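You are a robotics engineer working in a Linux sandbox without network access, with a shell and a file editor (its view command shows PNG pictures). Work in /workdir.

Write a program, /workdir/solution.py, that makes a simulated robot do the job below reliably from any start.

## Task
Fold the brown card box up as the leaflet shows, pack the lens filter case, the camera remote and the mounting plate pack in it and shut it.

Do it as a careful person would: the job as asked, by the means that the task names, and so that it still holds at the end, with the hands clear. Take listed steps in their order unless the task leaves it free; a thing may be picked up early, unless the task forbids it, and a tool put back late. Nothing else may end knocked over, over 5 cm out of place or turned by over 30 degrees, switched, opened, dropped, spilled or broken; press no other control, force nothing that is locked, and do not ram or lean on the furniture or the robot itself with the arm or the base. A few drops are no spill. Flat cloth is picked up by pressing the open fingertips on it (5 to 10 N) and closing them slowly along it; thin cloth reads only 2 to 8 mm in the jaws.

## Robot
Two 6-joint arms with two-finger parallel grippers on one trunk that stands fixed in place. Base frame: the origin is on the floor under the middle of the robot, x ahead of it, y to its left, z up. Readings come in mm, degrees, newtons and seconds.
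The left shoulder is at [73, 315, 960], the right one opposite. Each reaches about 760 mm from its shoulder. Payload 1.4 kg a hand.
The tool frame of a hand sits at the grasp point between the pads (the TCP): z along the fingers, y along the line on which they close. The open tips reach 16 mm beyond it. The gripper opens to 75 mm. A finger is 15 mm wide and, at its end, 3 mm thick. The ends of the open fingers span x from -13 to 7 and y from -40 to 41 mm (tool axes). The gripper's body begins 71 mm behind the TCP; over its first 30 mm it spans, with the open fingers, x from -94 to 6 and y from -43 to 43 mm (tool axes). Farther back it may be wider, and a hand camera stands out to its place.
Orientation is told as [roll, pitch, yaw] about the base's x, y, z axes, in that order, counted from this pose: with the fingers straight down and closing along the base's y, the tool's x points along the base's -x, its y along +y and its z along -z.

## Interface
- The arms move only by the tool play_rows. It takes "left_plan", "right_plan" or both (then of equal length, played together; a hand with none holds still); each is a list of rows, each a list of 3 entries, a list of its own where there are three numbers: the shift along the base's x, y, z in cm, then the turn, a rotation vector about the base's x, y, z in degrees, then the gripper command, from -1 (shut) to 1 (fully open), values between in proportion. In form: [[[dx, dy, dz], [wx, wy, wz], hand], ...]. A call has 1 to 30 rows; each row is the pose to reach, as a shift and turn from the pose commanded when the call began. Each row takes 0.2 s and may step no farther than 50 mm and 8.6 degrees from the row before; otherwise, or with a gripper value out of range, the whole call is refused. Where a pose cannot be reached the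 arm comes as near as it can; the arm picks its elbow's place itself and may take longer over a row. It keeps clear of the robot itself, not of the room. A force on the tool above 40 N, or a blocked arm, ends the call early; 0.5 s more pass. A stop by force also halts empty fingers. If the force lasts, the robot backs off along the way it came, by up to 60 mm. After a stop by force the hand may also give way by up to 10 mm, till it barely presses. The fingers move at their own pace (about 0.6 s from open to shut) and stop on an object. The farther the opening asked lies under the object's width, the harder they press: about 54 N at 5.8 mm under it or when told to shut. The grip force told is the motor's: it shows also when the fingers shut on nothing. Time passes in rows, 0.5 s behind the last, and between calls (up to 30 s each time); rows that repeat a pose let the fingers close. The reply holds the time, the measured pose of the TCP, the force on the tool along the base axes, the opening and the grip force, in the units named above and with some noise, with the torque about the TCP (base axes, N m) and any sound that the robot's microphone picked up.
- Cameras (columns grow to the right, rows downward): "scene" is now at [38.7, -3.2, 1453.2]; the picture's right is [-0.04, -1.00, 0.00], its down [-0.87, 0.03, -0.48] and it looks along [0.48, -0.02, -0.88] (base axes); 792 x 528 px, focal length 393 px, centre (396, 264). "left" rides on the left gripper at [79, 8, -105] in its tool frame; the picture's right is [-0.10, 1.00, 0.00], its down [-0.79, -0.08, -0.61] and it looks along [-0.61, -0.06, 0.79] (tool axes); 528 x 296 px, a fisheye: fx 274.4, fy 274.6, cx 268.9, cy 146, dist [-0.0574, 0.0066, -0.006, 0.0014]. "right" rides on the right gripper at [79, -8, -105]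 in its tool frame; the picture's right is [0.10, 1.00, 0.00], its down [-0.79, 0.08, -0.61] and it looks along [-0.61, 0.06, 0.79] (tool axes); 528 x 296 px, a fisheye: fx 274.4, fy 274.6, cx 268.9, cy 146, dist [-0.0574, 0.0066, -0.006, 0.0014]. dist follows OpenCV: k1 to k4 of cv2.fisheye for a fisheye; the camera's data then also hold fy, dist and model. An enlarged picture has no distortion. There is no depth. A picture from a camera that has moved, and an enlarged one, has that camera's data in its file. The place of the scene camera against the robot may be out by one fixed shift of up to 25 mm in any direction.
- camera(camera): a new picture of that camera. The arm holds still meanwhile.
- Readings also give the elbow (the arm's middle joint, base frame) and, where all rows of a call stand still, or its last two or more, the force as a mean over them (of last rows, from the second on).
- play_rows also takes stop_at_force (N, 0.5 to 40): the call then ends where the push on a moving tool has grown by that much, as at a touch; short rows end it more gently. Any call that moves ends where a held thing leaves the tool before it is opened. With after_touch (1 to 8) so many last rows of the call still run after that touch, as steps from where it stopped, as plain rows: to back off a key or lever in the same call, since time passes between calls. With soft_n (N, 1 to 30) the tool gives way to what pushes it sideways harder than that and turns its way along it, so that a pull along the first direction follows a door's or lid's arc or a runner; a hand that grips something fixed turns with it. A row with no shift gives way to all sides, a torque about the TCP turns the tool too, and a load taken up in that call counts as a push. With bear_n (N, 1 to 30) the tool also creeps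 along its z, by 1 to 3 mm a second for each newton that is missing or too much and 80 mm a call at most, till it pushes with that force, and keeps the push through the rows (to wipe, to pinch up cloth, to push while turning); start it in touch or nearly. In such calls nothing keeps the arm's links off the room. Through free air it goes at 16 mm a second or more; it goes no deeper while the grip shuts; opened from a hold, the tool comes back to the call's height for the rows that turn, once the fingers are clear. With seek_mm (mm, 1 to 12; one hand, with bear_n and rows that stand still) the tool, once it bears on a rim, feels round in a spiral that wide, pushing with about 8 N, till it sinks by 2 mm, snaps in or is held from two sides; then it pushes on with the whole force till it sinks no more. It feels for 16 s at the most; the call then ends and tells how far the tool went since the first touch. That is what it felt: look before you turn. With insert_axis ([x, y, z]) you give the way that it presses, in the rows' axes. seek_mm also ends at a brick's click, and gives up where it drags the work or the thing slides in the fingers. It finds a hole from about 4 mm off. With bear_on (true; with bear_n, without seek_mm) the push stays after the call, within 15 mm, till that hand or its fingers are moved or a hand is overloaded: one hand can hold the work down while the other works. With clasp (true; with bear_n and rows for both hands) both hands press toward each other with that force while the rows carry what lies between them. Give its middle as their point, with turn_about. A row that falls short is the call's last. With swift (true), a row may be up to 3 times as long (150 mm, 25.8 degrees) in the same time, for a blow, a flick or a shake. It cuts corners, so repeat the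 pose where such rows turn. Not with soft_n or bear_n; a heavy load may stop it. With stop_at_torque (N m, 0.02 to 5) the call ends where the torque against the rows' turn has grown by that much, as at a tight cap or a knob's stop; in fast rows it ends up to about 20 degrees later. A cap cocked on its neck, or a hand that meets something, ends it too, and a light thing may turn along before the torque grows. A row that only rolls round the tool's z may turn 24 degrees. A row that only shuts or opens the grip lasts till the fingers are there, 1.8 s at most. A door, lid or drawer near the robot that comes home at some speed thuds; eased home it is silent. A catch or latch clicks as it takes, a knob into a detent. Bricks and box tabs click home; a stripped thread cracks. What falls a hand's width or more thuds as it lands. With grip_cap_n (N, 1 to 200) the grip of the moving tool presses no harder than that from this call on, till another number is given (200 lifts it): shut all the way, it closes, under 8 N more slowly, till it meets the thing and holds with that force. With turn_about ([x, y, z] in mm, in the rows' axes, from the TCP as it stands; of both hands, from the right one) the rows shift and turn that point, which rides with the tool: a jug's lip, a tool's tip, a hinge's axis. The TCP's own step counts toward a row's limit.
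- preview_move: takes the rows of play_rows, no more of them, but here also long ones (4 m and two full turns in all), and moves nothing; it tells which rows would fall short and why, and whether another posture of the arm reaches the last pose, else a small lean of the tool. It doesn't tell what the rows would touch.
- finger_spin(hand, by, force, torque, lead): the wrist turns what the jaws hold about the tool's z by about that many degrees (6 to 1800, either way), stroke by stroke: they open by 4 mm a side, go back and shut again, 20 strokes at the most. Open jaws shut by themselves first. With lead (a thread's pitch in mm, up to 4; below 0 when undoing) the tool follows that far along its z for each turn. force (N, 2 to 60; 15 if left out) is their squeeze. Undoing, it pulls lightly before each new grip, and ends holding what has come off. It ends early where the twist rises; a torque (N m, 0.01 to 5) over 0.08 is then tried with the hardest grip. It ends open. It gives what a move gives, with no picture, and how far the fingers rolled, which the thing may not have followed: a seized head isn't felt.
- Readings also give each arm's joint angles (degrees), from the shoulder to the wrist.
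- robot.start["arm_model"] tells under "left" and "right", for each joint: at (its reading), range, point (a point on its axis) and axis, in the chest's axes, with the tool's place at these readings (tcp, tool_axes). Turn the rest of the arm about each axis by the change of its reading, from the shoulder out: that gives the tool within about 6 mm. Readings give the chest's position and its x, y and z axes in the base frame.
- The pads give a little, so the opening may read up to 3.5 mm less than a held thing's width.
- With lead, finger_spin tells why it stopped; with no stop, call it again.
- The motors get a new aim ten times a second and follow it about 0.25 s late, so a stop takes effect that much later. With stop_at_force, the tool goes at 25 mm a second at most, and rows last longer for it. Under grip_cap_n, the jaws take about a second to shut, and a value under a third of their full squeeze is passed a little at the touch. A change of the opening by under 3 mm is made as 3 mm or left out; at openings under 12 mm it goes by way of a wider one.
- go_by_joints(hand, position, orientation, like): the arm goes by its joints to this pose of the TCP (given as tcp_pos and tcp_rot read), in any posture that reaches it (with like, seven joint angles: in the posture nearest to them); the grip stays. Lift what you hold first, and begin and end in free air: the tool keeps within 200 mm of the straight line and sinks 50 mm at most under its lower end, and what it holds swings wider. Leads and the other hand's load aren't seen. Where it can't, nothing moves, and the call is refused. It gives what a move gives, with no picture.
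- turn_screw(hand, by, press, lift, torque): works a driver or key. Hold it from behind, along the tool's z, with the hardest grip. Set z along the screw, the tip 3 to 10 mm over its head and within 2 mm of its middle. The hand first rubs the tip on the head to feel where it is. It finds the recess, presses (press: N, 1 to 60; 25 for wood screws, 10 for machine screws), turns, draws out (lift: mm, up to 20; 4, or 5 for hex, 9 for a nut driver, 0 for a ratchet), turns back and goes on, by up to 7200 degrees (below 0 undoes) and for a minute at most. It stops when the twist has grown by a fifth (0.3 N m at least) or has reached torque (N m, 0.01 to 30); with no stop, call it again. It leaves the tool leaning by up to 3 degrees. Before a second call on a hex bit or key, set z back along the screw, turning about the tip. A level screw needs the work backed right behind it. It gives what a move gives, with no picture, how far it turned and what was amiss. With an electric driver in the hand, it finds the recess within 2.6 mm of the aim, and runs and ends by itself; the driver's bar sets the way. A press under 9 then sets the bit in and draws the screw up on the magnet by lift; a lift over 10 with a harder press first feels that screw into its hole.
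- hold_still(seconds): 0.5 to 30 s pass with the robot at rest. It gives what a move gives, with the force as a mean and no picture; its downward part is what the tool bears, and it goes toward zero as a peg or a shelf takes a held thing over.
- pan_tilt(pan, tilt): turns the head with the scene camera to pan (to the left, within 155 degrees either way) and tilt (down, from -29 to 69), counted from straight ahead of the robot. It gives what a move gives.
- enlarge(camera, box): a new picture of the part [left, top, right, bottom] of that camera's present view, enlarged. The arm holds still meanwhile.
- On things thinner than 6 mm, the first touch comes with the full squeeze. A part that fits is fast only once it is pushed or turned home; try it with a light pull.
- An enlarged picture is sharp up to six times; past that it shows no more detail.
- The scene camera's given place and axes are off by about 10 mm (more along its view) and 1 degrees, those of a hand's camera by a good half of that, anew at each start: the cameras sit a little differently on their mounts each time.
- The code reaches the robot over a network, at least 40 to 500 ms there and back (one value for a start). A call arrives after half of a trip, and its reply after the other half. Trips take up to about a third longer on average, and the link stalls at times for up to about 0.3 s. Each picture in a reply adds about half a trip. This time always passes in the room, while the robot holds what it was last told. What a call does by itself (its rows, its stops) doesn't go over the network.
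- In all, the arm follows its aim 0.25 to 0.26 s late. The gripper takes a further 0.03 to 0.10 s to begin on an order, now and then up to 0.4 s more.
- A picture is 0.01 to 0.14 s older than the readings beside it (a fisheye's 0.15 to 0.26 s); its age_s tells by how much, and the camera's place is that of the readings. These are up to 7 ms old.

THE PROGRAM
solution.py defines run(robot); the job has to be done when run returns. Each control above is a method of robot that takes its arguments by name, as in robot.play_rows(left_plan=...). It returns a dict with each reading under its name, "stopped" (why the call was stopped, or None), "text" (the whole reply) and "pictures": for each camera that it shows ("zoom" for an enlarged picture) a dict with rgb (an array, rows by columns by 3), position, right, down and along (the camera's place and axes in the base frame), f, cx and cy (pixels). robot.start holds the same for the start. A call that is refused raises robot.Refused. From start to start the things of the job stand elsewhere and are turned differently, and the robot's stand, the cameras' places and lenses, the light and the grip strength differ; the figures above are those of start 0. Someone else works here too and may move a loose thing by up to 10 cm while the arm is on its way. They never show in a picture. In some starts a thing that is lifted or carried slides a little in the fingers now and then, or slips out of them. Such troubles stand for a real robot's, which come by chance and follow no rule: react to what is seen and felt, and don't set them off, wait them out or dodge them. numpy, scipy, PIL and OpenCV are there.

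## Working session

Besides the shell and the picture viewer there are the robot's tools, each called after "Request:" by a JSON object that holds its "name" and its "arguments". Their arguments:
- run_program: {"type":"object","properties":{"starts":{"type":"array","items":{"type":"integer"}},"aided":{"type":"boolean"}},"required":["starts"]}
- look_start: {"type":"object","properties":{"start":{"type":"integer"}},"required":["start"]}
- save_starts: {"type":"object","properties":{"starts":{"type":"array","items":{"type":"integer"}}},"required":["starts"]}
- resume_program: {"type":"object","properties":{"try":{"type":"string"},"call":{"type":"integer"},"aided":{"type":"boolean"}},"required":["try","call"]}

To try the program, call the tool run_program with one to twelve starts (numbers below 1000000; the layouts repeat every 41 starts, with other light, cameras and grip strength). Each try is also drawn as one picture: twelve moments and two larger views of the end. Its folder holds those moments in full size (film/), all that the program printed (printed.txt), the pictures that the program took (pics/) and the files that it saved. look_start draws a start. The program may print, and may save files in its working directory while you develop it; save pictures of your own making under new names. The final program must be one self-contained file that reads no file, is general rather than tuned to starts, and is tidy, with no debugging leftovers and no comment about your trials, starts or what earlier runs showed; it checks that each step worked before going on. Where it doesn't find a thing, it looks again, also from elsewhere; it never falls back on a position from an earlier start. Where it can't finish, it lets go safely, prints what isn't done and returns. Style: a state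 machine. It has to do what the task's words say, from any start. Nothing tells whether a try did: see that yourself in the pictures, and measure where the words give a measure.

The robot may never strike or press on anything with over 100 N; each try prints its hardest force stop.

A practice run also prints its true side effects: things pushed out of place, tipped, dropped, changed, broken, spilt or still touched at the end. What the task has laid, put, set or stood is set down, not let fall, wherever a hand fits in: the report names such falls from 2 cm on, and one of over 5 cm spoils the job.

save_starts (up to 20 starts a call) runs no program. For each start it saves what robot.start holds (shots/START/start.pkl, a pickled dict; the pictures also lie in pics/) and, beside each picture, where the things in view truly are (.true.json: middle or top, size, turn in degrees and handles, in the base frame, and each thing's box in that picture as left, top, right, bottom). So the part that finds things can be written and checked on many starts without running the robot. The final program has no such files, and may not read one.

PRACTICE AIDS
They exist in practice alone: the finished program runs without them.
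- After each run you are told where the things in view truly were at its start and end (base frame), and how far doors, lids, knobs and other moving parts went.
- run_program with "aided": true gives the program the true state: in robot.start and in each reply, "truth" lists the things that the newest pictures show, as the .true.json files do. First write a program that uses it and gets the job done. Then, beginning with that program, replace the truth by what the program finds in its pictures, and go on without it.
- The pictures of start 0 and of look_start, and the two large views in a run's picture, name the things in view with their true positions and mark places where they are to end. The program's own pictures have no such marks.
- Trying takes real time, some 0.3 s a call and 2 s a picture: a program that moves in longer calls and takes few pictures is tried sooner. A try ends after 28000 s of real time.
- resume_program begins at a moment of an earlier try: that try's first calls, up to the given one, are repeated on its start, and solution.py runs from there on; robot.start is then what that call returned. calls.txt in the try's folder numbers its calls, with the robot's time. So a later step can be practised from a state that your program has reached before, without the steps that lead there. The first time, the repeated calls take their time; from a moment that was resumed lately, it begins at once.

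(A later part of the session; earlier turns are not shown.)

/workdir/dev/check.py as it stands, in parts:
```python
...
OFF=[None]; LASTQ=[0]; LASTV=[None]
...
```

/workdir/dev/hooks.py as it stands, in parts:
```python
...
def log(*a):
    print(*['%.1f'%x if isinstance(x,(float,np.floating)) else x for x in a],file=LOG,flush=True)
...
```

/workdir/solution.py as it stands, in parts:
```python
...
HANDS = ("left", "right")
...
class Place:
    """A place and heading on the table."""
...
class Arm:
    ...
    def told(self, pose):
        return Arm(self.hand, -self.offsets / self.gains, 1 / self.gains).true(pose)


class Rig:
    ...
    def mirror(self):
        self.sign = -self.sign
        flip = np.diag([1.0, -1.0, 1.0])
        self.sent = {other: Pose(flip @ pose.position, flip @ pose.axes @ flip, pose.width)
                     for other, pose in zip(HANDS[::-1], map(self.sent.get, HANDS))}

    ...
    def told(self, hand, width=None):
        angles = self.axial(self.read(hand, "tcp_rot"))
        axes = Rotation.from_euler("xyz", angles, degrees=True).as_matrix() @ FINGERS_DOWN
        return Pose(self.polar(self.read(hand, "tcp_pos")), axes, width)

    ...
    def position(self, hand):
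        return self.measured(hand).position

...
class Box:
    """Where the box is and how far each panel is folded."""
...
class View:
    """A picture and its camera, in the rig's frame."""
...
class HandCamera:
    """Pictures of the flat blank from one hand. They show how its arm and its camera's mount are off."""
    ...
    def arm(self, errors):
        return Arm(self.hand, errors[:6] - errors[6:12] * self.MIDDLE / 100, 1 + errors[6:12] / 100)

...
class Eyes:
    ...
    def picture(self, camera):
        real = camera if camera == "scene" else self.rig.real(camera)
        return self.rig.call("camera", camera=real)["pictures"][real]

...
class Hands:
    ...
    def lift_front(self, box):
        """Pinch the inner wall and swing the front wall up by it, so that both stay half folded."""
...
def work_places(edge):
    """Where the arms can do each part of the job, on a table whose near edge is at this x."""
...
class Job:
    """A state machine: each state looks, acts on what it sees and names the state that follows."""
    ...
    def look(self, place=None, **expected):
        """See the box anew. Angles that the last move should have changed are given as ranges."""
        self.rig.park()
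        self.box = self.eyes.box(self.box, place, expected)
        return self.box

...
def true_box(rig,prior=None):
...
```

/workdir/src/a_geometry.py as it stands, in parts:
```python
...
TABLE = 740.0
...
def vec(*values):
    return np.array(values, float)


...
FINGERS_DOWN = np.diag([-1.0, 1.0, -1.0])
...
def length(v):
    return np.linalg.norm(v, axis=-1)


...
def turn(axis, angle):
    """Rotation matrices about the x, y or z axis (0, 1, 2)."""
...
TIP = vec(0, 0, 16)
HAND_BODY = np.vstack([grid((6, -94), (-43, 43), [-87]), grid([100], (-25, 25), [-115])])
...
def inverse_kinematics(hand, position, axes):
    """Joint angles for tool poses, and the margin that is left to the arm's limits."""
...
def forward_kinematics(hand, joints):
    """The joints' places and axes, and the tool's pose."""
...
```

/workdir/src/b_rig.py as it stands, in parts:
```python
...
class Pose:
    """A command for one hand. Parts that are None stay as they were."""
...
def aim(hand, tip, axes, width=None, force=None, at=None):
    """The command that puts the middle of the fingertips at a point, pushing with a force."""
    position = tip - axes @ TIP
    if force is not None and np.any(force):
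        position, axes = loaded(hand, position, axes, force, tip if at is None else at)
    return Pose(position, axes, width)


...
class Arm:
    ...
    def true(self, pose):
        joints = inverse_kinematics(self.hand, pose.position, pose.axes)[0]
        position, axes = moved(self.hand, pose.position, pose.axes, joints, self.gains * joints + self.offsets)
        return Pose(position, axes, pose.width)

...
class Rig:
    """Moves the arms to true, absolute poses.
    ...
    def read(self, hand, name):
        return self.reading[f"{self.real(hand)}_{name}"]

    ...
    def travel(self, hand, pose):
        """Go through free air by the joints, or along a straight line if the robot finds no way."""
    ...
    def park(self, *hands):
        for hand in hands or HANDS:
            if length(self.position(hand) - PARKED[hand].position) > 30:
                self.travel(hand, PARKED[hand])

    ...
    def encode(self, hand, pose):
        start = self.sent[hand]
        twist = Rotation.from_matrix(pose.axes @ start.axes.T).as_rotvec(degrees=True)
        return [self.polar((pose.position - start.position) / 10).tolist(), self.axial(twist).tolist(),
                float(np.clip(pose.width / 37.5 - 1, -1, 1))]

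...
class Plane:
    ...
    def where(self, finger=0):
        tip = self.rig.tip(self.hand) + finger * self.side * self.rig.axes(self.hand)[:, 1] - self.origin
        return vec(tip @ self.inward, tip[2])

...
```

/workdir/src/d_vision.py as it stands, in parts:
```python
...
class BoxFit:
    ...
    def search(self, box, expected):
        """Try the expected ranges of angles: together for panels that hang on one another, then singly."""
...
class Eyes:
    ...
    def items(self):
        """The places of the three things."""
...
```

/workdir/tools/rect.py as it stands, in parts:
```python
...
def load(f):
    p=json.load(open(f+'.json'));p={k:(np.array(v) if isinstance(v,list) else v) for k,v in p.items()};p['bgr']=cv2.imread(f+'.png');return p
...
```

View /workdir/runs/077_start0/film.png

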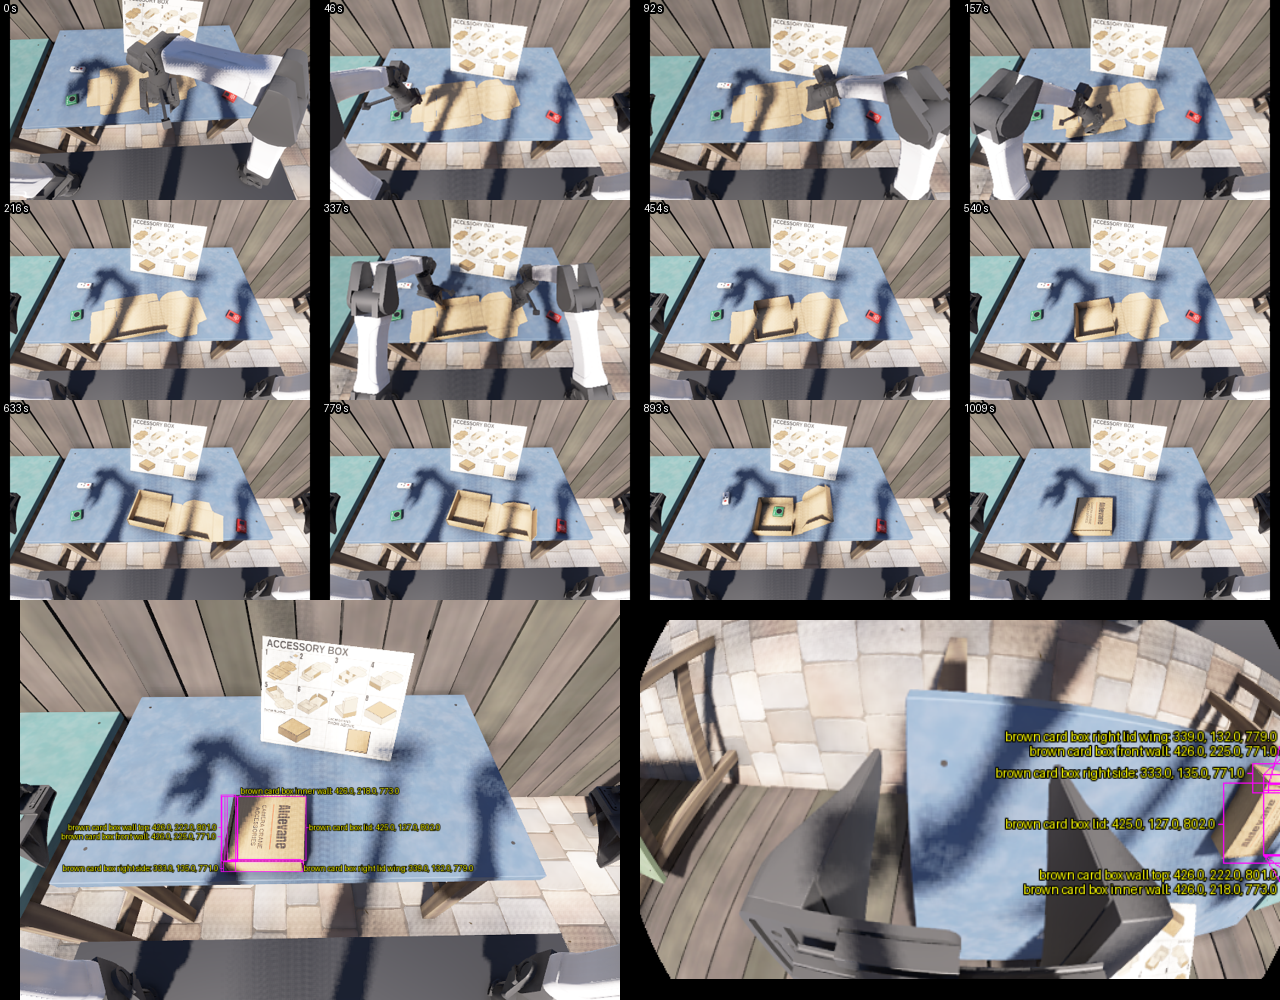

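```bash
cd /workdir && cat > tools/Q <<'E'
#!/usr/bin/env python3
# Q [run number] [starts] : condensed logs
import sys,glob,re
runs=sorted(glob.glob('/workdir/runs/[0-9]*_start*'))
num=sys.argv[1] if len(sys.argv)>1 and sys.argv[1]!='-' else runs[-1].split('/')[-1][:3]
for d in [r for r in runs if r.split('/')[-1].startswith(num)]:
    s=d.split('start')[-1]
    if sys.argv[2:] and s not in sys.argv[2:]: continue
    try: L=open(d+'/log.txt').read().split('\n')
    except: continue
    out=[]; seen=set()
    ab={'drag':'D','carry':'C','pry':'p','fold_over':'F','flatten':'fl','turn_ear':'','lift_front':'LF','roll_front':'RF','raise_back':'RB','shut_lid':'SH','pick':'pk','put':'put','rake':'RAKE'}
    for l in L:
        w=l.split()
        if not w: continue
        if w[0]=='survey': out.append('S%s edge%s%s'%(w[2],w[w.index('edge')+1][:3],' MIRROR' if 'sign -1' in l else ''))
        elif w[0] in('left','right'):
            if int(w[1])<16: out.append('%s views %s'%(w[0],w[1]))
        elif w[0]=='true': pass
        elif w[0]=='!':
            t=' '.join(w[2:])
            if 'click, click' in t: continue
            t=re.sub(r'\(the readings.*|\(1 is at the shoulder\)|the force on the tool passed its limit at|hand|and 0.0 degrees|\(row \d+:','',t); t=re.sub(r'\s+',' ',t)
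            k=re.sub(r'\d+','',t)
            if k not in seen: out.append('{%s %s}'%(w[1],t.replace('go ','')[:95]))
            seen.add(k)
        elif w[0]=='end': out.append('\n  '+re.sub(r' (nf|ff|fb|nb)=\d+','',re.sub(r'\s+',' ',l)))
        elif w[0].isdigit() and len(w)>1 and w[1] in ab:
            t=ab[w[1]]
            if w[1] in('pick','put','rake'): t+=':'+[x for x in w if x in('case','remote','pack')][0]+(w[-3] if w[1]=='put' and w[-3]=='30' else '')
            if 'False' in l: t+='@%s=FALSE'%w[0]
            if t: out.append(t)
        elif w[0].isdigit() and len(w)>1 and w[1] in('items','hover','zoom'):
            m=re.search(r'\((-?\d+),(-?\d+),.*true \((-?\d+),(-?\d+),.*z(-?\d+) tilt(\d+)',l)
            if m:
                x,y,X,Y,z,t=map(int,m.groups())
                if (x-X)**2+(y-Y)**2>64 or t>3:
                    k=(w[2],x//5,y//5,X//5,Y//5)
                    if k not in seen: out.append('<'+' '.join(w)+'>')
                    seen.add(k)
            elif 'None' in l: out.append('<'+' '.join(w)+'>')
        elif w[0].isdigit() and len(w)>1 and w[1].startswith('('):
            a,_,t=l.partition('| true'); est=dict(x.split('=') for x in a.split() if '=' in x)
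            bad=[x for x in t.split() if ':' in x and x.split(':')[0] in est and abs(int(x.split(':')[1])-int(est[x.split(':')[0]]))>5]
            m=re.search(r'POS \[\s*(\S+)\s+(\S+?)\s*\] (\S+)',t)
            if m and (abs(float(m[1]))>4 or abs(float(m[2]))>4 or abs(float(m[3]))>1.5): bad.append(m[0])
            if 'tilt' in t: bad.append(t[t.index('tilt'):])
            q=[x for x in a.split() if x.startswith('q')]
            if est or bad or q: out.append(','.join(['%s=%s'%kv for kv in est.items()]+q)+('(TRUE@%s %s)'%(w[0],' '.join(bad)) if bad else ''))
        else: out.append('\n  '+l[:160])
    print('##',s,' '.join(out))
E
chmod +x tools/Q; tools/Q 077 5 8; cat tools/mont.py; ls runs/077_start6/pics | wc -l; du -sh runs; df -h /workdir | tail -1; ls -la --time-style=full-iso runs/077_start6/film.png runs/077_start5/film.png
```

```text
## 5 S(405,133,-29) edge207 D D D p n=12,nf=2 p n=19 F n=78,nf=0 p f=18 F f=78 nf=86,ff=89,fb=88,nb=87 p f=78,c3=10 p f=76,c3=14 LF c1=44,c3=45 {344 seat_tabs stopped in row 1 (left ): 40 N } RF C ff=82 p nw=16 F nw=76 fl nw=90 p fw=16 F fw=82 fl fw=92 p fl=14 F fl=79 C RB c4=32,c5=12 <508 hover case (428,466,106) | true (420,465,-73) z0 tilt0> pk:case put:case pk:remote put:remote pk:pack {549 put stopped in row 7 (right ): the held thing left the tool} put:pack@548=FALSE pk:pack put:pack SH fl=52,c4=85,c5=96(TRUE@600 fl:88) 
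  end 600 clock 878.2 (431,132,-2) n=90 f=90 c1=90 c2=78 c3=101 nw=92 fw=92 fl=88 c4=88 c5=92 case [ 32.5 -13.9] z3 t0 remote [-28.3 36. ] z3 t0 pack [-37.2 -22.3] z3 t0
## 8 S(355,57,-16) edge180 MIRROR pk:remote put:remote30 D D p f=6 p f=16 F f=78 C p n=12 p n=22 F n=78 n=80,f=81,nf=87,ff=88,fb=85,nb=86 p f=78,c3=8 p c3=17 {351 lift_front the right forearm leant on something, up to 5 N} {352 lift_front g the right forearm leant on something, up to 4 N} LF c1=45,c3=44 RF C f=88,nf=82,ff=82(TRUE@393 nf:90) p nw=14 F nw=78 fl nw=91 p fw=14 F fw=82 fl fw=92 p fl=13 F fl=80,q0.63 C RB c4=32,c5=15 <541 hover pack (385,542,149) | true (371,540,150) z0 tilt0> pk:pack put:pack <556 items pack (392,108,86) | true (381,107,87) z3 tilt0> C c1=89 <567 items pack (369,-8,89) | true (358,-9,88) z3 tilt0> pk:remote put:remote pk:case put:case C <618 items pack (384,109,86) | true (374,106,88) z3 tilt0> <619 zoom case (458,109,94) | true (450,108,90) z3 tilt0> <621 zoom pack (385,107,88) | true (374,106,88) z3 tilt0> SH nf=94,fl=52,c4=88,c5=96(TRUE@645 fl:88) 
  end 645 clock 1091.1 (423,136,-0) n=90 f=90 c1=90 c2=86 c3=93 nw=93 fw=91 fl=88 c4=88 c5=92 case [ 33. -18.] z3 t0 remote [-29. 29.] z3 t0 pack [-44. -21.] z3 t0
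import cv2,numpy as np,glob,sys,os
# usage: mont.py rundir pattern cols width [indices]
cv2.imwrite('view/a.png',np.zeros((8,8,3),np.uint8)); d=sys.argv[1]
if d=='last': d=sorted(glob.glob('runs/*'))[-1]
elif not os.path.isdir(d): d=sorted(glob.glob(f'runs/{d}*'))[-1]
fs=sorted(glob.glob(f'{d}/{sys.argv[2]}'),key=lambda f:os.path.basename(f))
cols=int(sys.argv[3]);w=int(sys.argv[4])
if len(sys.argv)>5: fs=eval('fs[%s]'%sys.argv[5]) if ':' in sys.argv[5] else [fs[int(i)] for i in sys.argv[5].split(',')]
ims=[]
for f in fs:
    im=cv2.imread(f)
    if not ims: h=int(w*im.shape[0]/im.shape[1])
    im=cv2.resize(im,(w,h),interpolation=cv2.INTER_AREA);cv2.putText(im,os.path.basename(f)[:-4],(4,16),0,.5,(0,0,255),2);ims.append(im)
while len(ims)%cols: ims.append(ims[0]*0)
cv2.imwrite('view/a.png',np.vstack([np.hstack(ims[i:i+cols]) for i in range(0,len(ims),cols)]));print(d,len(fs))
354
1.7G	runs
/dev/vda        252G  3.2G   78G   4% /
-rw-r--r-- 1 agent agent 1571300 1970-01-01 00:00:00.000000000 +0000 runs/077_start5/film.png
-rw-r--r-- 1 agent agent 1409434 1970-01-01 00:00:00.000000000 +0000 runs/077_start6/film.png
```

```bash
cd /workdir && python3 - <<'E'
import json,glob
for s in range(40):
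    f=glob.glob(f'shots/{s}/pics/*scene*.true.json')+glob.glob(f'shots/{s}/pics/*left*.true.json')+glob.glob(f'shots/{s}/pics/*right*.true.json')
    T={}
    for x in f:
        j=json.load(open(x)); j=j if isinstance(j,list) else j.get('things',j)
        for t in j: T[t['name']]=t
    print(s,*['%s(%d,%d,%d)'%(n.split()[-1][0],*T[n]['centre'][:2],T[n]['yaw']) for n in('brown card box','lens filter case','camera remote','mounting plate pack') if n in T],end=' | ' if s%2==0 else '\n')
E
sed -n 1,42p tools/maps.py | head -20; ls runs/077_start6/pics | grep -v json | sed -n '95,135p' | tr '\n' ' '
```

```text
0 b(519,156,-172) c(445,439,-167) r(647,448,176) p(424,-384,142) | 1 b(521,148,-166) c(393,519,114) r(553,443,-114) p(418,-245,61)
2 b(503,108,173) c(374,358,-55) r(306,439,-92) p(347,-415,140) | 3 b(505,-41,163) c(337,188,79) r(696,305,-19) p(542,-445,100)
4 b(389,118,175) c(432,462,-75) r(267,435,30) p(581,-362,-85) | 5 b(410,126,149) c(436,457,-75) r(343,431,-5) p(397,-493,132)
6 b(336,125,177) c(558,462,-160) r(575,281,-9) p(239,-440,27) | 7 b(405,128,156) c(425,418,-16) r(299,397,-170) p(583,-344,-149)
8 b(361,-64,15) c(334,415,-42) r(454,312,98) p(373,-547,-151) | 9 b(420,140,172) c(357,429,1) r(556,402,23) p(458,-294,159)
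10 b(500,165,149) c(383,430,66) r(727,372,-159) p(471,-377,-74) | 11 b(480,114,-179) c(456,398,48) r(704,283,36) p(435,-397,-1)
12 b(434,69,-168) c(501,413,-25) r(324,364,-174) p(344,-522,126) | 13 b(382,173,178) c(218,406,-92) r(297,495,-2) p(384,-406,107)
14 b(355,134,-170) c(676,185,150) r(378,469,-31) p(622,-454,-9) | 15 b(357,23,-165) c(436,271,69) r(612,343,163) p(316,-389,-71)
16 b(405,115,-180) c(372,472,-149) r(606,312,58) p(352,-335,123) | 17 b(449,-8,163) c(376,298,138) r(462,287,22) p(471,-529,85)
18 b(487,263,147) c(418,542,72) r(732,446,-5) p(562,-412,-55) | 19 b(342,105,162) c(288,404,125) r(473,435,129) p(377,-308,-119)
20 b(403,108,171) c(425,408,11) r(581,340,125) p(485,-477,-54) | 21 b(463,163,172) c(521,452,44) r(387,540,-56) p(563,-345,167)
22 b(472,70,-173) c(618,372,60) r(661,276,-17) p(418,-402,-171) | 23 b(440,11,177) c(490,355,-106) r(646,381,22) p(405,-450,142)
24 b(399,17,-170) c(528,400,23) r(360,359,-141) p(495,-473,7) | 25 b(484,116,179) c(505,465,26) r(716,332,-109) p(392,-340,-55)
26 b(365,184,-164) c(243,448,-118) r(365,482,-29) p(226,-187,41) | 27 b(377,47,169) c(515,429,-109) r(286,415,89) p(282,-368,92)
28 b(390,158,166) c(423,426,-108) r(536,550,-92) p(437,-303,173) | 29 b(397,16,170) c(532,293,153) r(518,419,106) p(343,-444,-90)
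30 b(421,76,167) c(622,358,-97) r(381,396,38) p(331,-448,-130) | 31 b(404,88,146) c(288,339,-163) r(429,398,-43) p(329,-362,12)
32 b(508,-26,167) c(457,309,-16) r(567,280,141) p(611,-524,71) | 33 b(468,83,170) c(601,336,28) r(481,444,-89) p(413,-353,-65)
34 b(487,70,-177) c(400,374,108) r(643,366,40) p(618,-443,-96) | 35 b(478,124,170) c(492,486,-160) r(352,357,-19) p(428,-438,157)
36 b(486,35,-176) c(496,339,142) r(614,335,13) p(561,-392,38) | 37 b(441,19,167) c(331,250,68) r(413,402,-153) p(634,-414,86)
38 b(532,36,-173) c(445,319,93) r(541,370,108) p(547,-438,13) | 39 b(366,176,169) c(281,405,-87) r(272,501,-38) p(384,-281,13)
import sys,time; sys.path.insert(0,'src')
from a_geometry import *
def handR(inw,phi,beta,cam):
    t=np.cross(UP,inw)*cam
    return frame(-(UP*cosd(phi)+inw*sind(phi))*cosd(beta)-t*sind(beta),t)
HINGE={'near':((-91.6,0),(1,0),59,55),'far':((91.6,0),(-1,0),59,55),'fwing':((87,-255),(-1,0),47,25),'nwing':((-87,-255),(1,0),47,25),'flap':((0,-323.7),(0,1),50,45),'inner':((0,157.4),(0,-1),58,20),'front':((-42,91.6),(0,-1),59,0),'back':((0,-91.6),(0,1),59,0)}
def variants(name,keys,betas=(0,10,-10,20,-20,30,-30),load=None,cams=(1,-1)):
    pt,inw,L,span=HINGE[name]; inw=vec(*inw,0); t=np.cross(UP,inw); P=[];R=[];C=[];LD=[]
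    for k in((-1,0,1) if span else (0,)):
        c=vec(*pt,0)+t*span*k
        for cam in cams:
            for b in betas:
                P.append([c+inw*u+UP*z for ph,u,z in keys]); R.append([handR(inw,ph,b,cam) for ph,u,z in keys]); C.append(abs(b)*.15+abs(k))
                if load: LD.append((c+inw*load[0],inw*4-UP*load[1]))
    return np.array(P),np.array(R),np.array(C),np.array(LD)
def earv(sa,sb):
    P=[];R=[];C=[]; o=vec(sa*91.6,sb*88.4,1.5); d0=vec(0,sb,0)
    for c in(1,-1):
        for b in(0,10,-10,20,-20):
            for t in(78,85,92,99):
568_scene.png 579_zoom.png 580_scene.png 588_zoom.png 609_zoom.png 610_scene.png 611_zoom.png 614_left.png 628_zoom.png 629_scene.png 630_zoom.png 633_left.png 646_zoom.png 647_scene.png 648_zoom.png 649_zoom.png 652_right.png 658_zoom.png 659_scene.png 660_zoom.png 661_zoom.png 664_right.png 670_zoom.png 671_scene.png 672_zoom.png 673_zoom.png 676_right.png 682_zoom.png 683_scene.png 684_zoom.png 685_zoom.png 688_right.png 694_zoom.png 695_scene.png 696_zoom.png 697_zoom.png 700_right.png 706_zoom.png 707_scene.png 708_zoom.png 709_zoom.png 
```

```bash
cd /workdir && python3 - <<'E'
import cv2,numpy as np
d='runs/077_start6/pics/'
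ims=[cv2.resize(cv2.imread(d+n+'.png'),(600,400 if 'zoom' in n else 336)) for n in('633_left','652_right')]
z=[cv2.resize(cv2.imread(d+n+'.png'),(600,400)) for n in('628_zoom','646_zoom')]
cv2.imwrite('view/a.png',np.vstack([np.hstack(ims),np.hstack(z)]))
E
sed -n '630,650p' runs/077_start6/calls.txt | cut -c1-150
```

```text
630 1058.7 s go_by_joints
631 1060.1 s play_rows
632 1060.4 s camera
633 1062.2 s play_rows
634 1063.3 s play_rows
635 1064.3 s play_rows
636 1065.9 s play_rows
637 1067.5 s go_by_joints
638 1067.9 s enlarge
639 1068.7 s camera
640 1069.6 s enlarge
641 1070.3 s enlarge
642 1072.2 s go_by_joints
643 1073.5 s play_rows
644 1073.8 s camera
645 1075.5 s play_rows
646 1076.6 s play_rows
647 1077.6 s play_rows
648 1079.1 s play_rows
649 1080.8 s go_by_joints
650 1081.1 s enlarge
```

View /workdir/view/a.png

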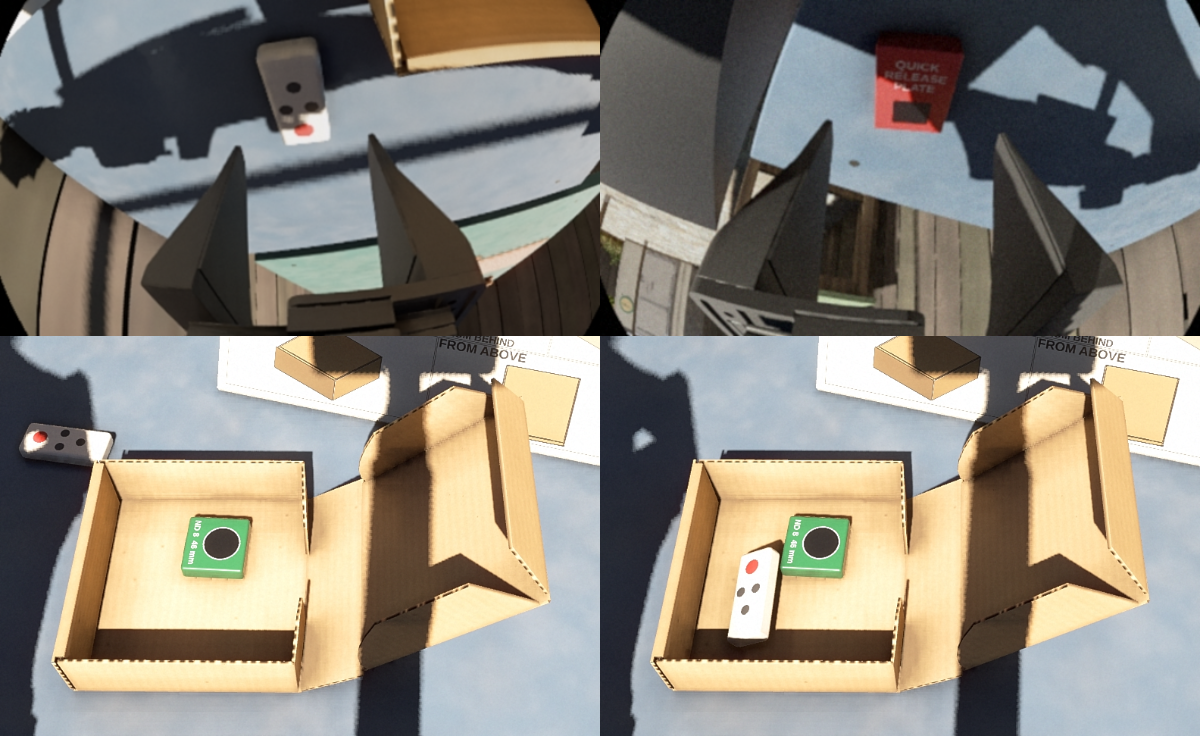

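```bash
cd /workdir && cat > dev/t_body.py <<'E'

def run(robot):
    rig=Rig(robot); rig.park(); rig.travel('right',Pose(vec(380,-330,900),FINGERS_DOWN,75))
    rng=np.random.default_rng(1); out=[]
    while len(out)<700:
        tip=vec(rng.uniform(190,330),rng.uniform(-560,-120),TABLE+rng.choice([2,2,40,85]))
        axes=turn(2,rng.uniform(0,360))@turn(1,rng.uniform(-15,30))@FINGERS_DOWN
        p=aim('right',tip,axes,70)
        j,m=inverse_kinematics('right',p.position,axes)
        if m<3: continue
        j0=inverse_kinematics('right',rig.sent['right'].position,rig.sent['right'].axes)[0]
        _,_,mp,ma=forward_kinematics('right',(j+j0)/2)
        rows=[rig.encode('right',Pose(vec(380,-330,900),ma,70)),rig.encode('right',Pose(vec(380,-330,880),axes,70)),rig.encode('right',p)]
        try: t=robot.preview_move(right_plan=rows)['text']
        except robot.Refused as e: t='REF '+str(e)
        out.append((tip,axes,t))
    pickle.dump(out,open('body.pkl','wb'))
E
tools/mk dev/t_body.py
```

```text
(no output)
```

Request:
{"name": "run_program", "arguments": {"starts": [6]}}

```text
start 6: the program ran to its end; ended at 241 s after 703 calls; force stops 0; side effects: none; picture: runs/078_start6/film.png
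truly, at the start (base frame, mm): brown card box middle [336.0, 125.0, 741.0], turned 177.0 degrees; lens filter case middle [558.0, 462.0, 748.0], turned -160.0 degrees; brown card box inside top [336.0, 124.0, 743.0], turned 177.0 degrees; camera remote middle [575.0, 281.0, 748.0], turned -9.0 degrees; mounting plate pack middle [239.0, -440.0, 748.0], turned 27.0 degrees; brown card box back wall middle [330.0, 4.0, 741.0], turned to -0.0 degrees (shut 90.0, open 0.0); brown card box lid middle [324.0, -112.0, 741.0], turned to 0.0 degrees (shut 90.0, open 0.0); brown card box right lid wing middle [213.0, -110.0, 741.0], turned to 0.0 degrees (shut 90.0, open 0.0); brown card box right back ear middle [209.0, 14.0, 741.0], turned to 0.0 degrees (shut 90.0, open 0.0); brown card box wall top middle [344.0, 279.0, 741.0], turned to -0.0 degrees (shut 90.0, open 0.0); brown card box inner wall middle [345.0, 312.0, 741.0], turned to -0.0 degrees (shut 90.0, open 0.0); brown card box front wall middle [342.0, 246.0, 741.0], turned to -0.0 degrees (shut 90.0, open 0.0); brown card box right front ear middle [221.0, 249.0, 741.0], turned to -0.0 degrees (shut 90.0, open 0.0); brown card box left lid wing middle [433.0, -121.0, 741.0], turned to 0.0 degrees (shut 90.0, open 0.0); brown card box lid flap middle [318.0, -223.0, 741.0], turned to 0.0 degrees (shut 90.0, open 0.0); brown card box left back ear middle [451.0, 2.0, 741.0], turned to 0.0 degrees (shut 90.0, open 0.0)
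truly, at the end (base frame, mm): brown card box middle [336.0, 125.0, 741.0], turned 177.0 degrees; lens filter case middle [558.0, 462.0, 748.0], turned -160.0 degrees; brown card box inside top [336.0, 124.0, 743.0], turned 177.0 degrees; camera remote middle [575.0, 281.0, 748.0], turned -9.0 degrees; mounting plate pack middle [239.0, -440.0, 748.0], turned 27.0 degrees; brown card box lid flap middle [318.0, -223.0, 741.0], turned to 0.0 degrees (shut 90.0, open 0.0); brown card box left lid wing middle [433.0, -121.0, 741.0], turned to 0.0 degrees (shut 90.0, open 0.0); brown card box lid middle [324.0, -112.0, 741.0], turned to 0.0 degrees (shut 90.0, open 0.0); brown card box right lid wing middle [213.0, -110.0, 741.0], turned to 0.0 degrees (shut 90.0, open 0.0); brown card box inner wall middle [345.0, 312.0, 741.0], turned to -0.0 degrees (shut 90.0, open 0.0); brown card box wall top middle [344.0, 279.0, 741.0], turned to -0.0 degrees (shut 90.0, open 0.0); brown card box right front ear middle [221.0, 249.0, 741.0], turned to -0.0 degrees (shut 90.0, open 0.0); brown card box front wall middle [342.0, 246.0, 741.0], turned to -0.0 degrees (shut 90.0, open 0.0); brown card box back wall middle [330.0, 4.0, 741.0], turned to -0.0 degrees (shut 90.0, open 0.0); brown card box left back ear middle [451.0, 2.0, 741.0], turned to 0.0 degrees (shut 90.0, open 0.0); folding leaflet middle [671.0, -79.0, 873.0], turned -107.0 degrees
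truly, parts that move: brown card box back wall turns from 90 (shut) to 0 (open) degrees: -0 at the start, -0 to -0 on the way, -0 at the end; brown card box lid turns from 90 (shut) to 0 (open) degrees: 0 at the start, 0 to 0 on the way, 0 at the end; brown card box right lid wing turns from 90 (shut) to 0 (open) degrees: 0 at the start, 0 to 0 on the way, 0 at the end; brown card box right back ear turns from 90 (shut) to 0 (open) degrees: 0 at the start, 0 to 0 on the way, 0 at the end; brown card box wall top turns from 90 (shut) to 0 (open) degrees: -0 at the start, -0 to -0 on the way, -0 at the end; brown card box inner wall turns from 90 (shut) to 0 (open) degrees: -0 at the start, -0 to -0 on the way, -0 at the end; brown card box front wall turns from 90 (shut) to 0 (open) degrees: -0 at the start, -0 to -0 on the way, -0 at the end; brown card box right front ear turns from 90 (shut) to 0 (open) degrees: -0 at the start, -0 to -0 on the way, -0 at the end
```

```bash
cd /workdir && cat > /tmp/b1.py <<'E'
import pickle,re,sys,collections
sys.path.insert(0,'src')
from a_geometry import *
D=pickle.load(open('runs/078_start6/body.pkl','rb'))
c=collections.Counter(re.sub(r'[\d.]+','N',t)[:200] for _,_,t in D)
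for k,n in c.most_common(5): print(n,k)
tips=np.array([d[0] for d in D]);axes=np.array([d[1] for d in D]);bad=np.array([bool(re.search(r"row 3: the arm would meet",d[2])) for d in D])
print(bad.sum())
P=tips[:,None]+HAND_BODY@np.swapaxes(axes,1,2)
np.savez('/tmp/body.npz',tips=tips,axes=axes,bad=bad)
for name,sl in(('body',slice(0,4)),('cam',slice(4,6)),('all',slice(0,6))):
    m=P[:,sl,0].min(1); print(name,[(x,int(bad[(m>=x)&(m<x+10)].sum()),int(((m>=x)&(m<x+10)).sum())) for x in range(80,230,10)])
E
python3 /tmp/b1.py
```

```text
508 every row is in reach
41 right hand would fall short: row N (row N: the arm would meet the robot's body; short by N mm and N degrees; no clear posture reaches the last pose from here)
34 right hand would fall short: row N, N (row N: joint N at its end (N is at the shoulder); short by N mm and N degrees; another posture of the arm reaches the last pose)
28 right hand would fall short: row N (row N: the arm would meet the robot's body; short by N mm and N degrees; no clear posture reaches the last pose from here; it does with the tool turned by [-N, N, -
18 right hand would fall short: row N, N (row N: joint N at its end (N is at the shoulder); short by N mm and N degrees; no clear posture reaches the last pose from here; it does with the tool turned by 
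109
body [(80, 0, 4), (90, 4, 12), (100, 2, 9), (110, 4, 14), (120, 8, 12), (130, 5, 13), (140, 12, 27), (150, 18, 30), (160, 28, 39), (170, 13, 43), (180, 7, 42), (190, 4, 52), (200, 0, 37), (210, 2, 45), (220, 1, 35)]
cam [(80, 2, 2), (90, 3, 9), (100, 4, 8), (110, 5, 18), (120, 4, 15), (130, 5, 17), (140, 5, 13), (150, 5, 20), (160, 9, 30), (170, 10, 52), (180, 9, 48), (190, 8, 42), (200, 6, 35), (210, 6, 47), (220, 4, 41)]
all [(80, 2, 6), (90, 7, 21), (100, 6, 17), (110, 9, 32), (120, 12, 27), (130, 10, 30), (140, 13, 35), (150, 19, 45), (160, 15, 44), (170, 9, 66), (180, 3, 56), (190, 0, 55), (200, 0, 35), (210, 0, 46), (220, 0, 39)]
```

```bash
cd /workdir && cat > /tmp/b2.py <<'E'
exec(open('/tmp/b1.py').read().split('c=collections')[0])
tips=np.array([d[0] for d in D]);axes=np.array([d[1] for d in D])
ok=np.array(['every row' in d[2] for d in D]); bad=np.array(["row 3: the arm would meet" in d[2] for d in D]); use=ok|bad
tips,axes,bad=tips[use],axes[use],bad[use]
J=inverse_kinematics('right',tips-axes@TIP,axes)[0]; pl=forward_kinematics('right',J)[0]
P=tips[:,None]+HAND_BODY@np.swapaxes(axes,1,2)
import matplotlib; matplotlib.use('Agg'); import matplotlib.pyplot as plt
f,a=plt.subplots(2,3,figsize=(13,7)); c=np.where(bad,'r','g')
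k=P[...,0].argmin(1); Q=P[np.arange(len(P)),k]
a[0,0].scatter(Q[:,0],Q[:,2],c=c,s=8); a[0,0].set_title('nearest hand pt x z')
a[0,1].scatter(Q[:,0],Q[:,1],c=c,s=8); a[0,1].set_title('nearest hand pt x y')
a[0,2].scatter(pl[:,4,0],pl[:,4,1],c=c,s=8); a[0,2].set_title('wrist x y')
a[1,0].scatter(pl[:,3,0],pl[:,3,2],c=c,s=8); a[1,0].set_title('j4 x z')
a[1,1].scatter(J[:,2],J[:,3],c=c,s=8); a[1,1].set_title('j3 j4')
a[1,2].scatter(J[:,5],J[:,3],c=c,s=8); a[1,2].set_title('j6 j4')
plt.tight_layout(); plt.savefig('view/a.png',dpi=85)
E
python3 /tmp/b2.py
```

```text
Traceback (most recent call last):
  File "/tmp/b2.py", line 7, in <module>
    import matplotlib; matplotlib.use('Agg'); import matplotlib.pyplot as plt
    ^^^^^^^^^^^^^^^^^
ModuleNotFoundError: No module named 'matplotlib'
```

View /workdir/view/a.png

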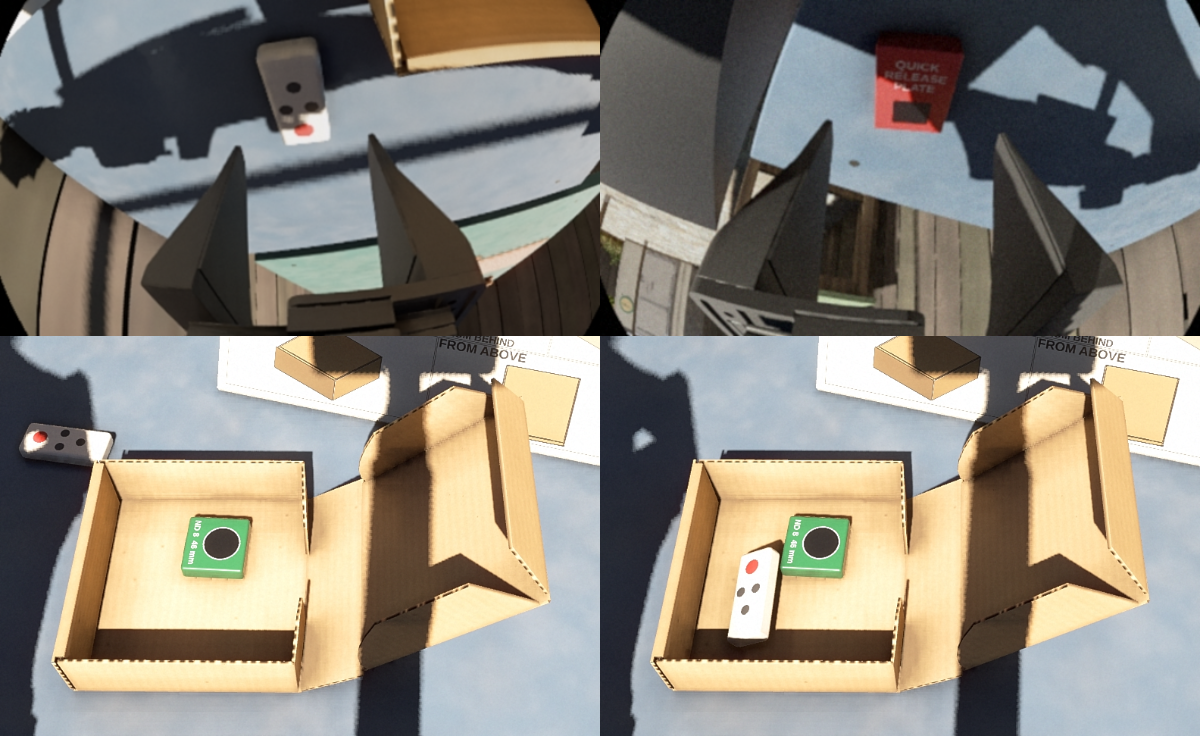

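```bash
cd /workdir && cat > tools/plot.py <<'E'
import cv2,numpy as np
def scat(x,y,bad,title,w=400,h=300):
    im=np.full((h,w,3),255,np.uint8); lo=np.array([x.min(),y.min()]); hi=np.array([x.max(),y.max()])
    for a,b,c in zip(x,y,bad):
        u=(np.array([a,b])-lo)/(hi-lo); cv2.circle(im,(int(10+u[0]*(w-20)),int(h-10-u[1]*(h-35))),2,(0,0,255) if c else (0,160,0),-1)
    cv2.putText(im,'%s x%.0f..%.0f y%.0f..%.0f'%(title,lo[0],hi[0],lo[1],hi[1]),(4,14),0,.45,(0,0,0),1); cv2.rectangle(im,(0,0),(w-1,h-1),(0,0,0)); return im
E
cat > /tmp/b2.py <<'E'
exec(open('/tmp/b1.py').read().split('c=collections')[0]); exec(open('tools/plot.py').read())
tips=np.array([d[0] for d in D]);axes=np.array([d[1] for d in D])
ok=np.array(['every row' in d[2] for d in D]); bad=np.array(["row 3: the arm would meet" in d[2] for d in D]); use=ok|bad
tips,axes,bad=tips[use],axes[use],bad[use]
J=inverse_kinematics('right',tips-axes@TIP,axes)[0]; pl=forward_kinematics('right',J)[0]
P=tips[:,None]+HAND_BODY@np.swapaxes(axes,1,2)
k=P[...,0].argmin(1); Q=P[np.arange(len(P)),k]
I=[scat(Q[:,0],Q[:,2],bad,'hand xz'),scat(Q[:,0],Q[:,1],bad,'hand xy'),scat(pl[:,4,0],pl[:,4,1],bad,'wrist xy'),scat(pl[:,3,0],pl[:,3,2],bad,'j4 xz'),scat(J[:,2],J[:,3],bad,'j3 j4'),scat(tips[:,0],tips[:,2]+np.random.rand(len(tips))*20,bad,'tip xz')]
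cv2.imwrite('view/a.png',np.vstack([np.hstack(I[:3]),np.hstack(I[3:])]))
E
python3 /tmp/b2.py
```

```text
(no output)
```

View /workdir/view/a.png

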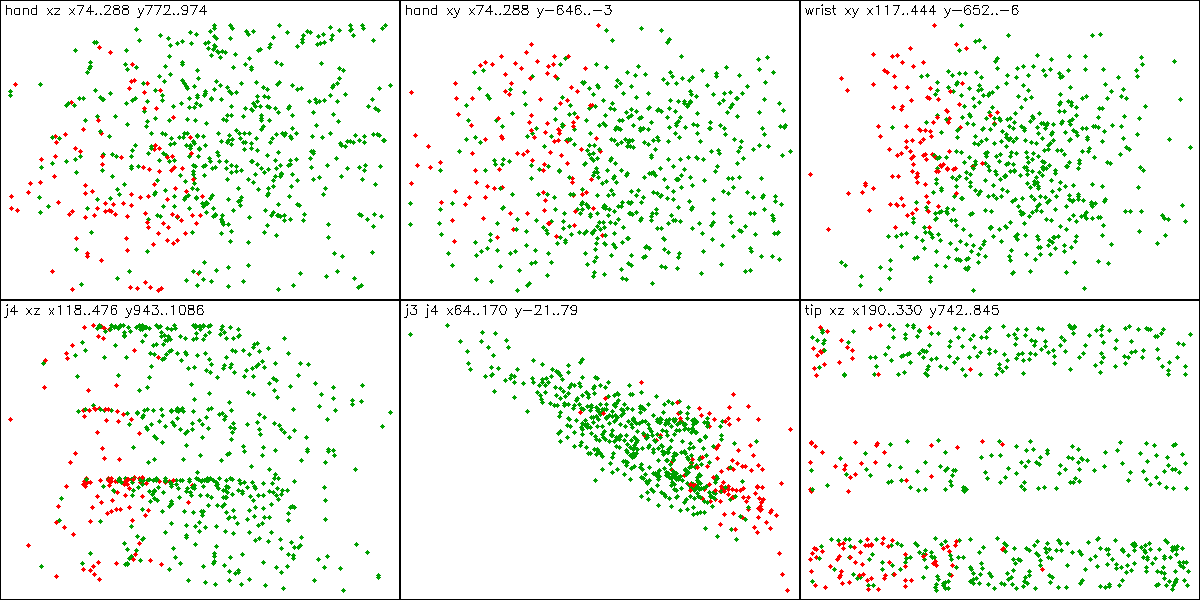

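```bash
cd /workdir && cat > /tmp/b3.py <<'E'
exec(open('/tmp/b1.py').read().split('c=collections')[0])
tips=np.array([d[0] for d in D]);axes=np.array([d[1] for d in D])
ok=np.array(['every row' in d[2] for d in D]); bad=np.array(["row 3: the arm would meet" in d[2] for d in D]); use=ok|bad
tips,axes,bad=tips[use],axes[use],bad[use]
def clear(p):
    X,Y,Z0,Z1=p[:4]; S=p[4:].reshape(-1,3)
    C=tips[:,None]+np.stack([S[:,0],0*S[:,0],S[:,1]],1)@np.swapaxes(axes,1,2)
    d=np.stack([C[...,0]-X,abs(C[...,1])-Y,np.maximum(C[...,2]-Z1,Z0-C[...,2])],-1)
    return (length(np.maximum(d,0))+np.minimum(d.max(-1),0)-S[:,2]).min(1)
def loss(p): return np.log1p(np.exp(np.clip(np.where(bad,1,-1)*clear(p)/2,-50,50))).sum()+(p[0]-150)**2
best=None; rng=np.random.default_rng(0)
for S in([-44,-180,70],[-44,-180,70,-44,-110,60],[-44,-180,70,-44,-110,60,80,-115,30]):
  best=None
  for k in range(6):
    p0=np.r_[150,480,800,900,S]+rng.normal(0,10,4+len(S))
    r=optimize.minimize(loss,p0,method='Powell',options=dict(maxfev=6000))
    if best is None or r.fun<best.fun: best=r
  c=clear(best.x); print(round(best.fun),best.x.round(),'miss',(bad&(c>0)).sum(),'false',(~bad&(c<0)).sum(),'worst',np.sort(c[bad])[-4:].round(),np.sort(c[~bad])[:4].round())
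E
python3 /tmp/b3.py
```

```text
125 [ 150.  413.  787.  881.  -23. -118.   87.] miss 16 false 13 worst [18. 19. 31. 34.] [-14.  -9.  -8.  -8.]
41 [ 150.  424.  823.  852.   78. -147.   36.  -33.  -77.   84.] miss 6 false 7 worst [ 1.  2.  2. 28.] [-11.  -2.  -1.  -1.]
35 [ 150.  420.  841.  843.  -36.  -96.   87.  -22.  -55.   74.   73. -149.
   48.] miss 4 false 5 worst [ 0.  0.  6. 27.] [-3. -2. -2. -1.]
```

```bash
cd /workdir && cat > tools/resume.py <<'E'
#!/usr/bin/env python3
# resume.py run call state [extra files] : build a solution.py that goes on from a moment of a try
import sys,pickle,zlib,base64,subprocess,cv2,numpy as np
d,n,state=sys.argv[1],int(sys.argv[2]),sys.argv[3]
D=pickle.load(open(f'/workdir/runs/{d}/data.pkl','rb'))
S=[e for e in D if e['tag']=='survey'][-1]; B=[e for e in D if e['tag']=='box' and e['n']<=n]
room=cv2.imread(f'/workdir/runs/{d}/room.png',0)[::-1,::-1]
st=dict(S,room=np.ascontiguousarray(room),background=np.int8(np.round(S['background'].astype(float)*20)),now=B[-1]['now'] if B else S['box'],truth0=S['truth'],truth=B[-1]['truth'] if B else S['truth']); st.pop('told')
open('/workdir/dev/_resume.py','w').write('''
import zlib,base64
ST=pickle.loads(zlib.decompress(base64.b64decode(%r)))
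def restore(robot):
    job=Job(robot); rig,eyes=job.rig,job.eyes; RIG[0]=rig; NCALL[0]=%d
    if ST['sign']<0: rig.mirror()
    eyes.head=View(eyes.picture('scene'),rig.sign); eyes.head.position,eyes.head.axes=ST['head'][:2]
    for h in HANDS:
        c=eyes.cameras[h]=HandCamera(h,View(eyes.picture(h),rig.sign),rig.told(h)); c.errors=ST['errors'][h]; rig.arms[h]=c.arm(c.errors)
    eyes.colours,eyes.table_edge=ST['colours'],ST['edge']; eyes.background=np.float32(ST['background'])/20; eyes.room=ST['room']/3.0
    job.box=Box(Place(*ST['now'][:3]),ST['now'][3]); job.places=work_places(eyes.table_edge); job.state=%r
    if 'truth' in robot.start and 'box' in ST['truth0']:
        now=dict(TRUTH); TRUTH.update(ST['truth0']); OFF[0]=(true_box(rig).place,Place(*ST['box'][:3])); TRUTH.update(ST['truth']); TRUTH.update(now)
    DATA.append(dict(ST,told=None,truth=ST['truth0'],background=np.float16(eyes.background))); cv2.imwrite('room.png',ST['room'][::-1,::-1])
    return job
def _run(robot):
    job=restore(robot)
    (experiment if 'experiment' in globals() else Job.run)(job)
'''%(base64.b64encode(zlib.compress(pickle.dumps(st))).decode(),n,state))
subprocess.run(['/workdir/tools/mk','dev/check.py','dev/_resume.py',*sys.argv[4:]])
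E
chmod +x tools/resume.py; cat dev/snap.py
cat > dev/x1.py <<'E'

def experiment(job):
    rig=job.rig
    _w=Rig.wait
    def wait(s,t):
        _w(s,t)
        for h in HANDS: log(h,rig.position(h),rig.axes(h).T.round(2).tolist(),rig.read(h,'joint angles'),rig.read(h,'elbow'))
        for c in('scene','left','right'): job.eyes.picture(c)
    Rig.wait=wait
    job.hands.lift_front(job.box); job.look(front=(0,70),inner=(0,70))
E
tools/resume.py 077_start6 337 front dev/x1.py; ls -la solution.py
```

```text
SC=[]
def snap(rig,P,w):
    p=SC[0]; d=P*(1,rig.sign,1)-p['position']; z=d@p['along']; u,v=p['cx']+p['f']*d@p['right']/z,p['cy']+p['f']*d@p['down']/z; h=w/2*p['f']/z
    rig.call('enlarge',camera='scene',box=[int(u-h),int(v-h*2/3),int(u+h),int(v+h*2/3)])
def begin(robot,mirror=False):
    note(robot.start); rig=Rig(robot)
    if mirror: rig.mirror()
    SC.append(rig.call('camera',camera='scene')['pictures']['scene']); return rig,Hands(rig)
def watch(rig,B,at,w,hands=HANDS,pics=True):
    def wrapit(name):
        f=getattr(Rig,name)
        def g(self,*a,**k):
            r=f(self,*a,**k)
            if pics: snap(rig,B.place.point(*at),w)
            log(NCALL[0],name,sys._getframe(2 if name=='move' and sys._getframe(1).f_code.co_name=='go' else 1).f_lineno,*[x for h in hands for x in(h[0],B.place.local(rig.tip(h)),rig.width(h),B.place.axes.T@rig.force(h),np.round(rig.read(h,'joint angles')).astype(int).tolist())],show(true_box(rig,B),B) if pics else '')
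            return r
        setattr(Rig,name,g)
    wrapit('move'); wrapit('travel')
-rw-r--r-- 1 agent agent 136624 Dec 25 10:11 solution.py
```

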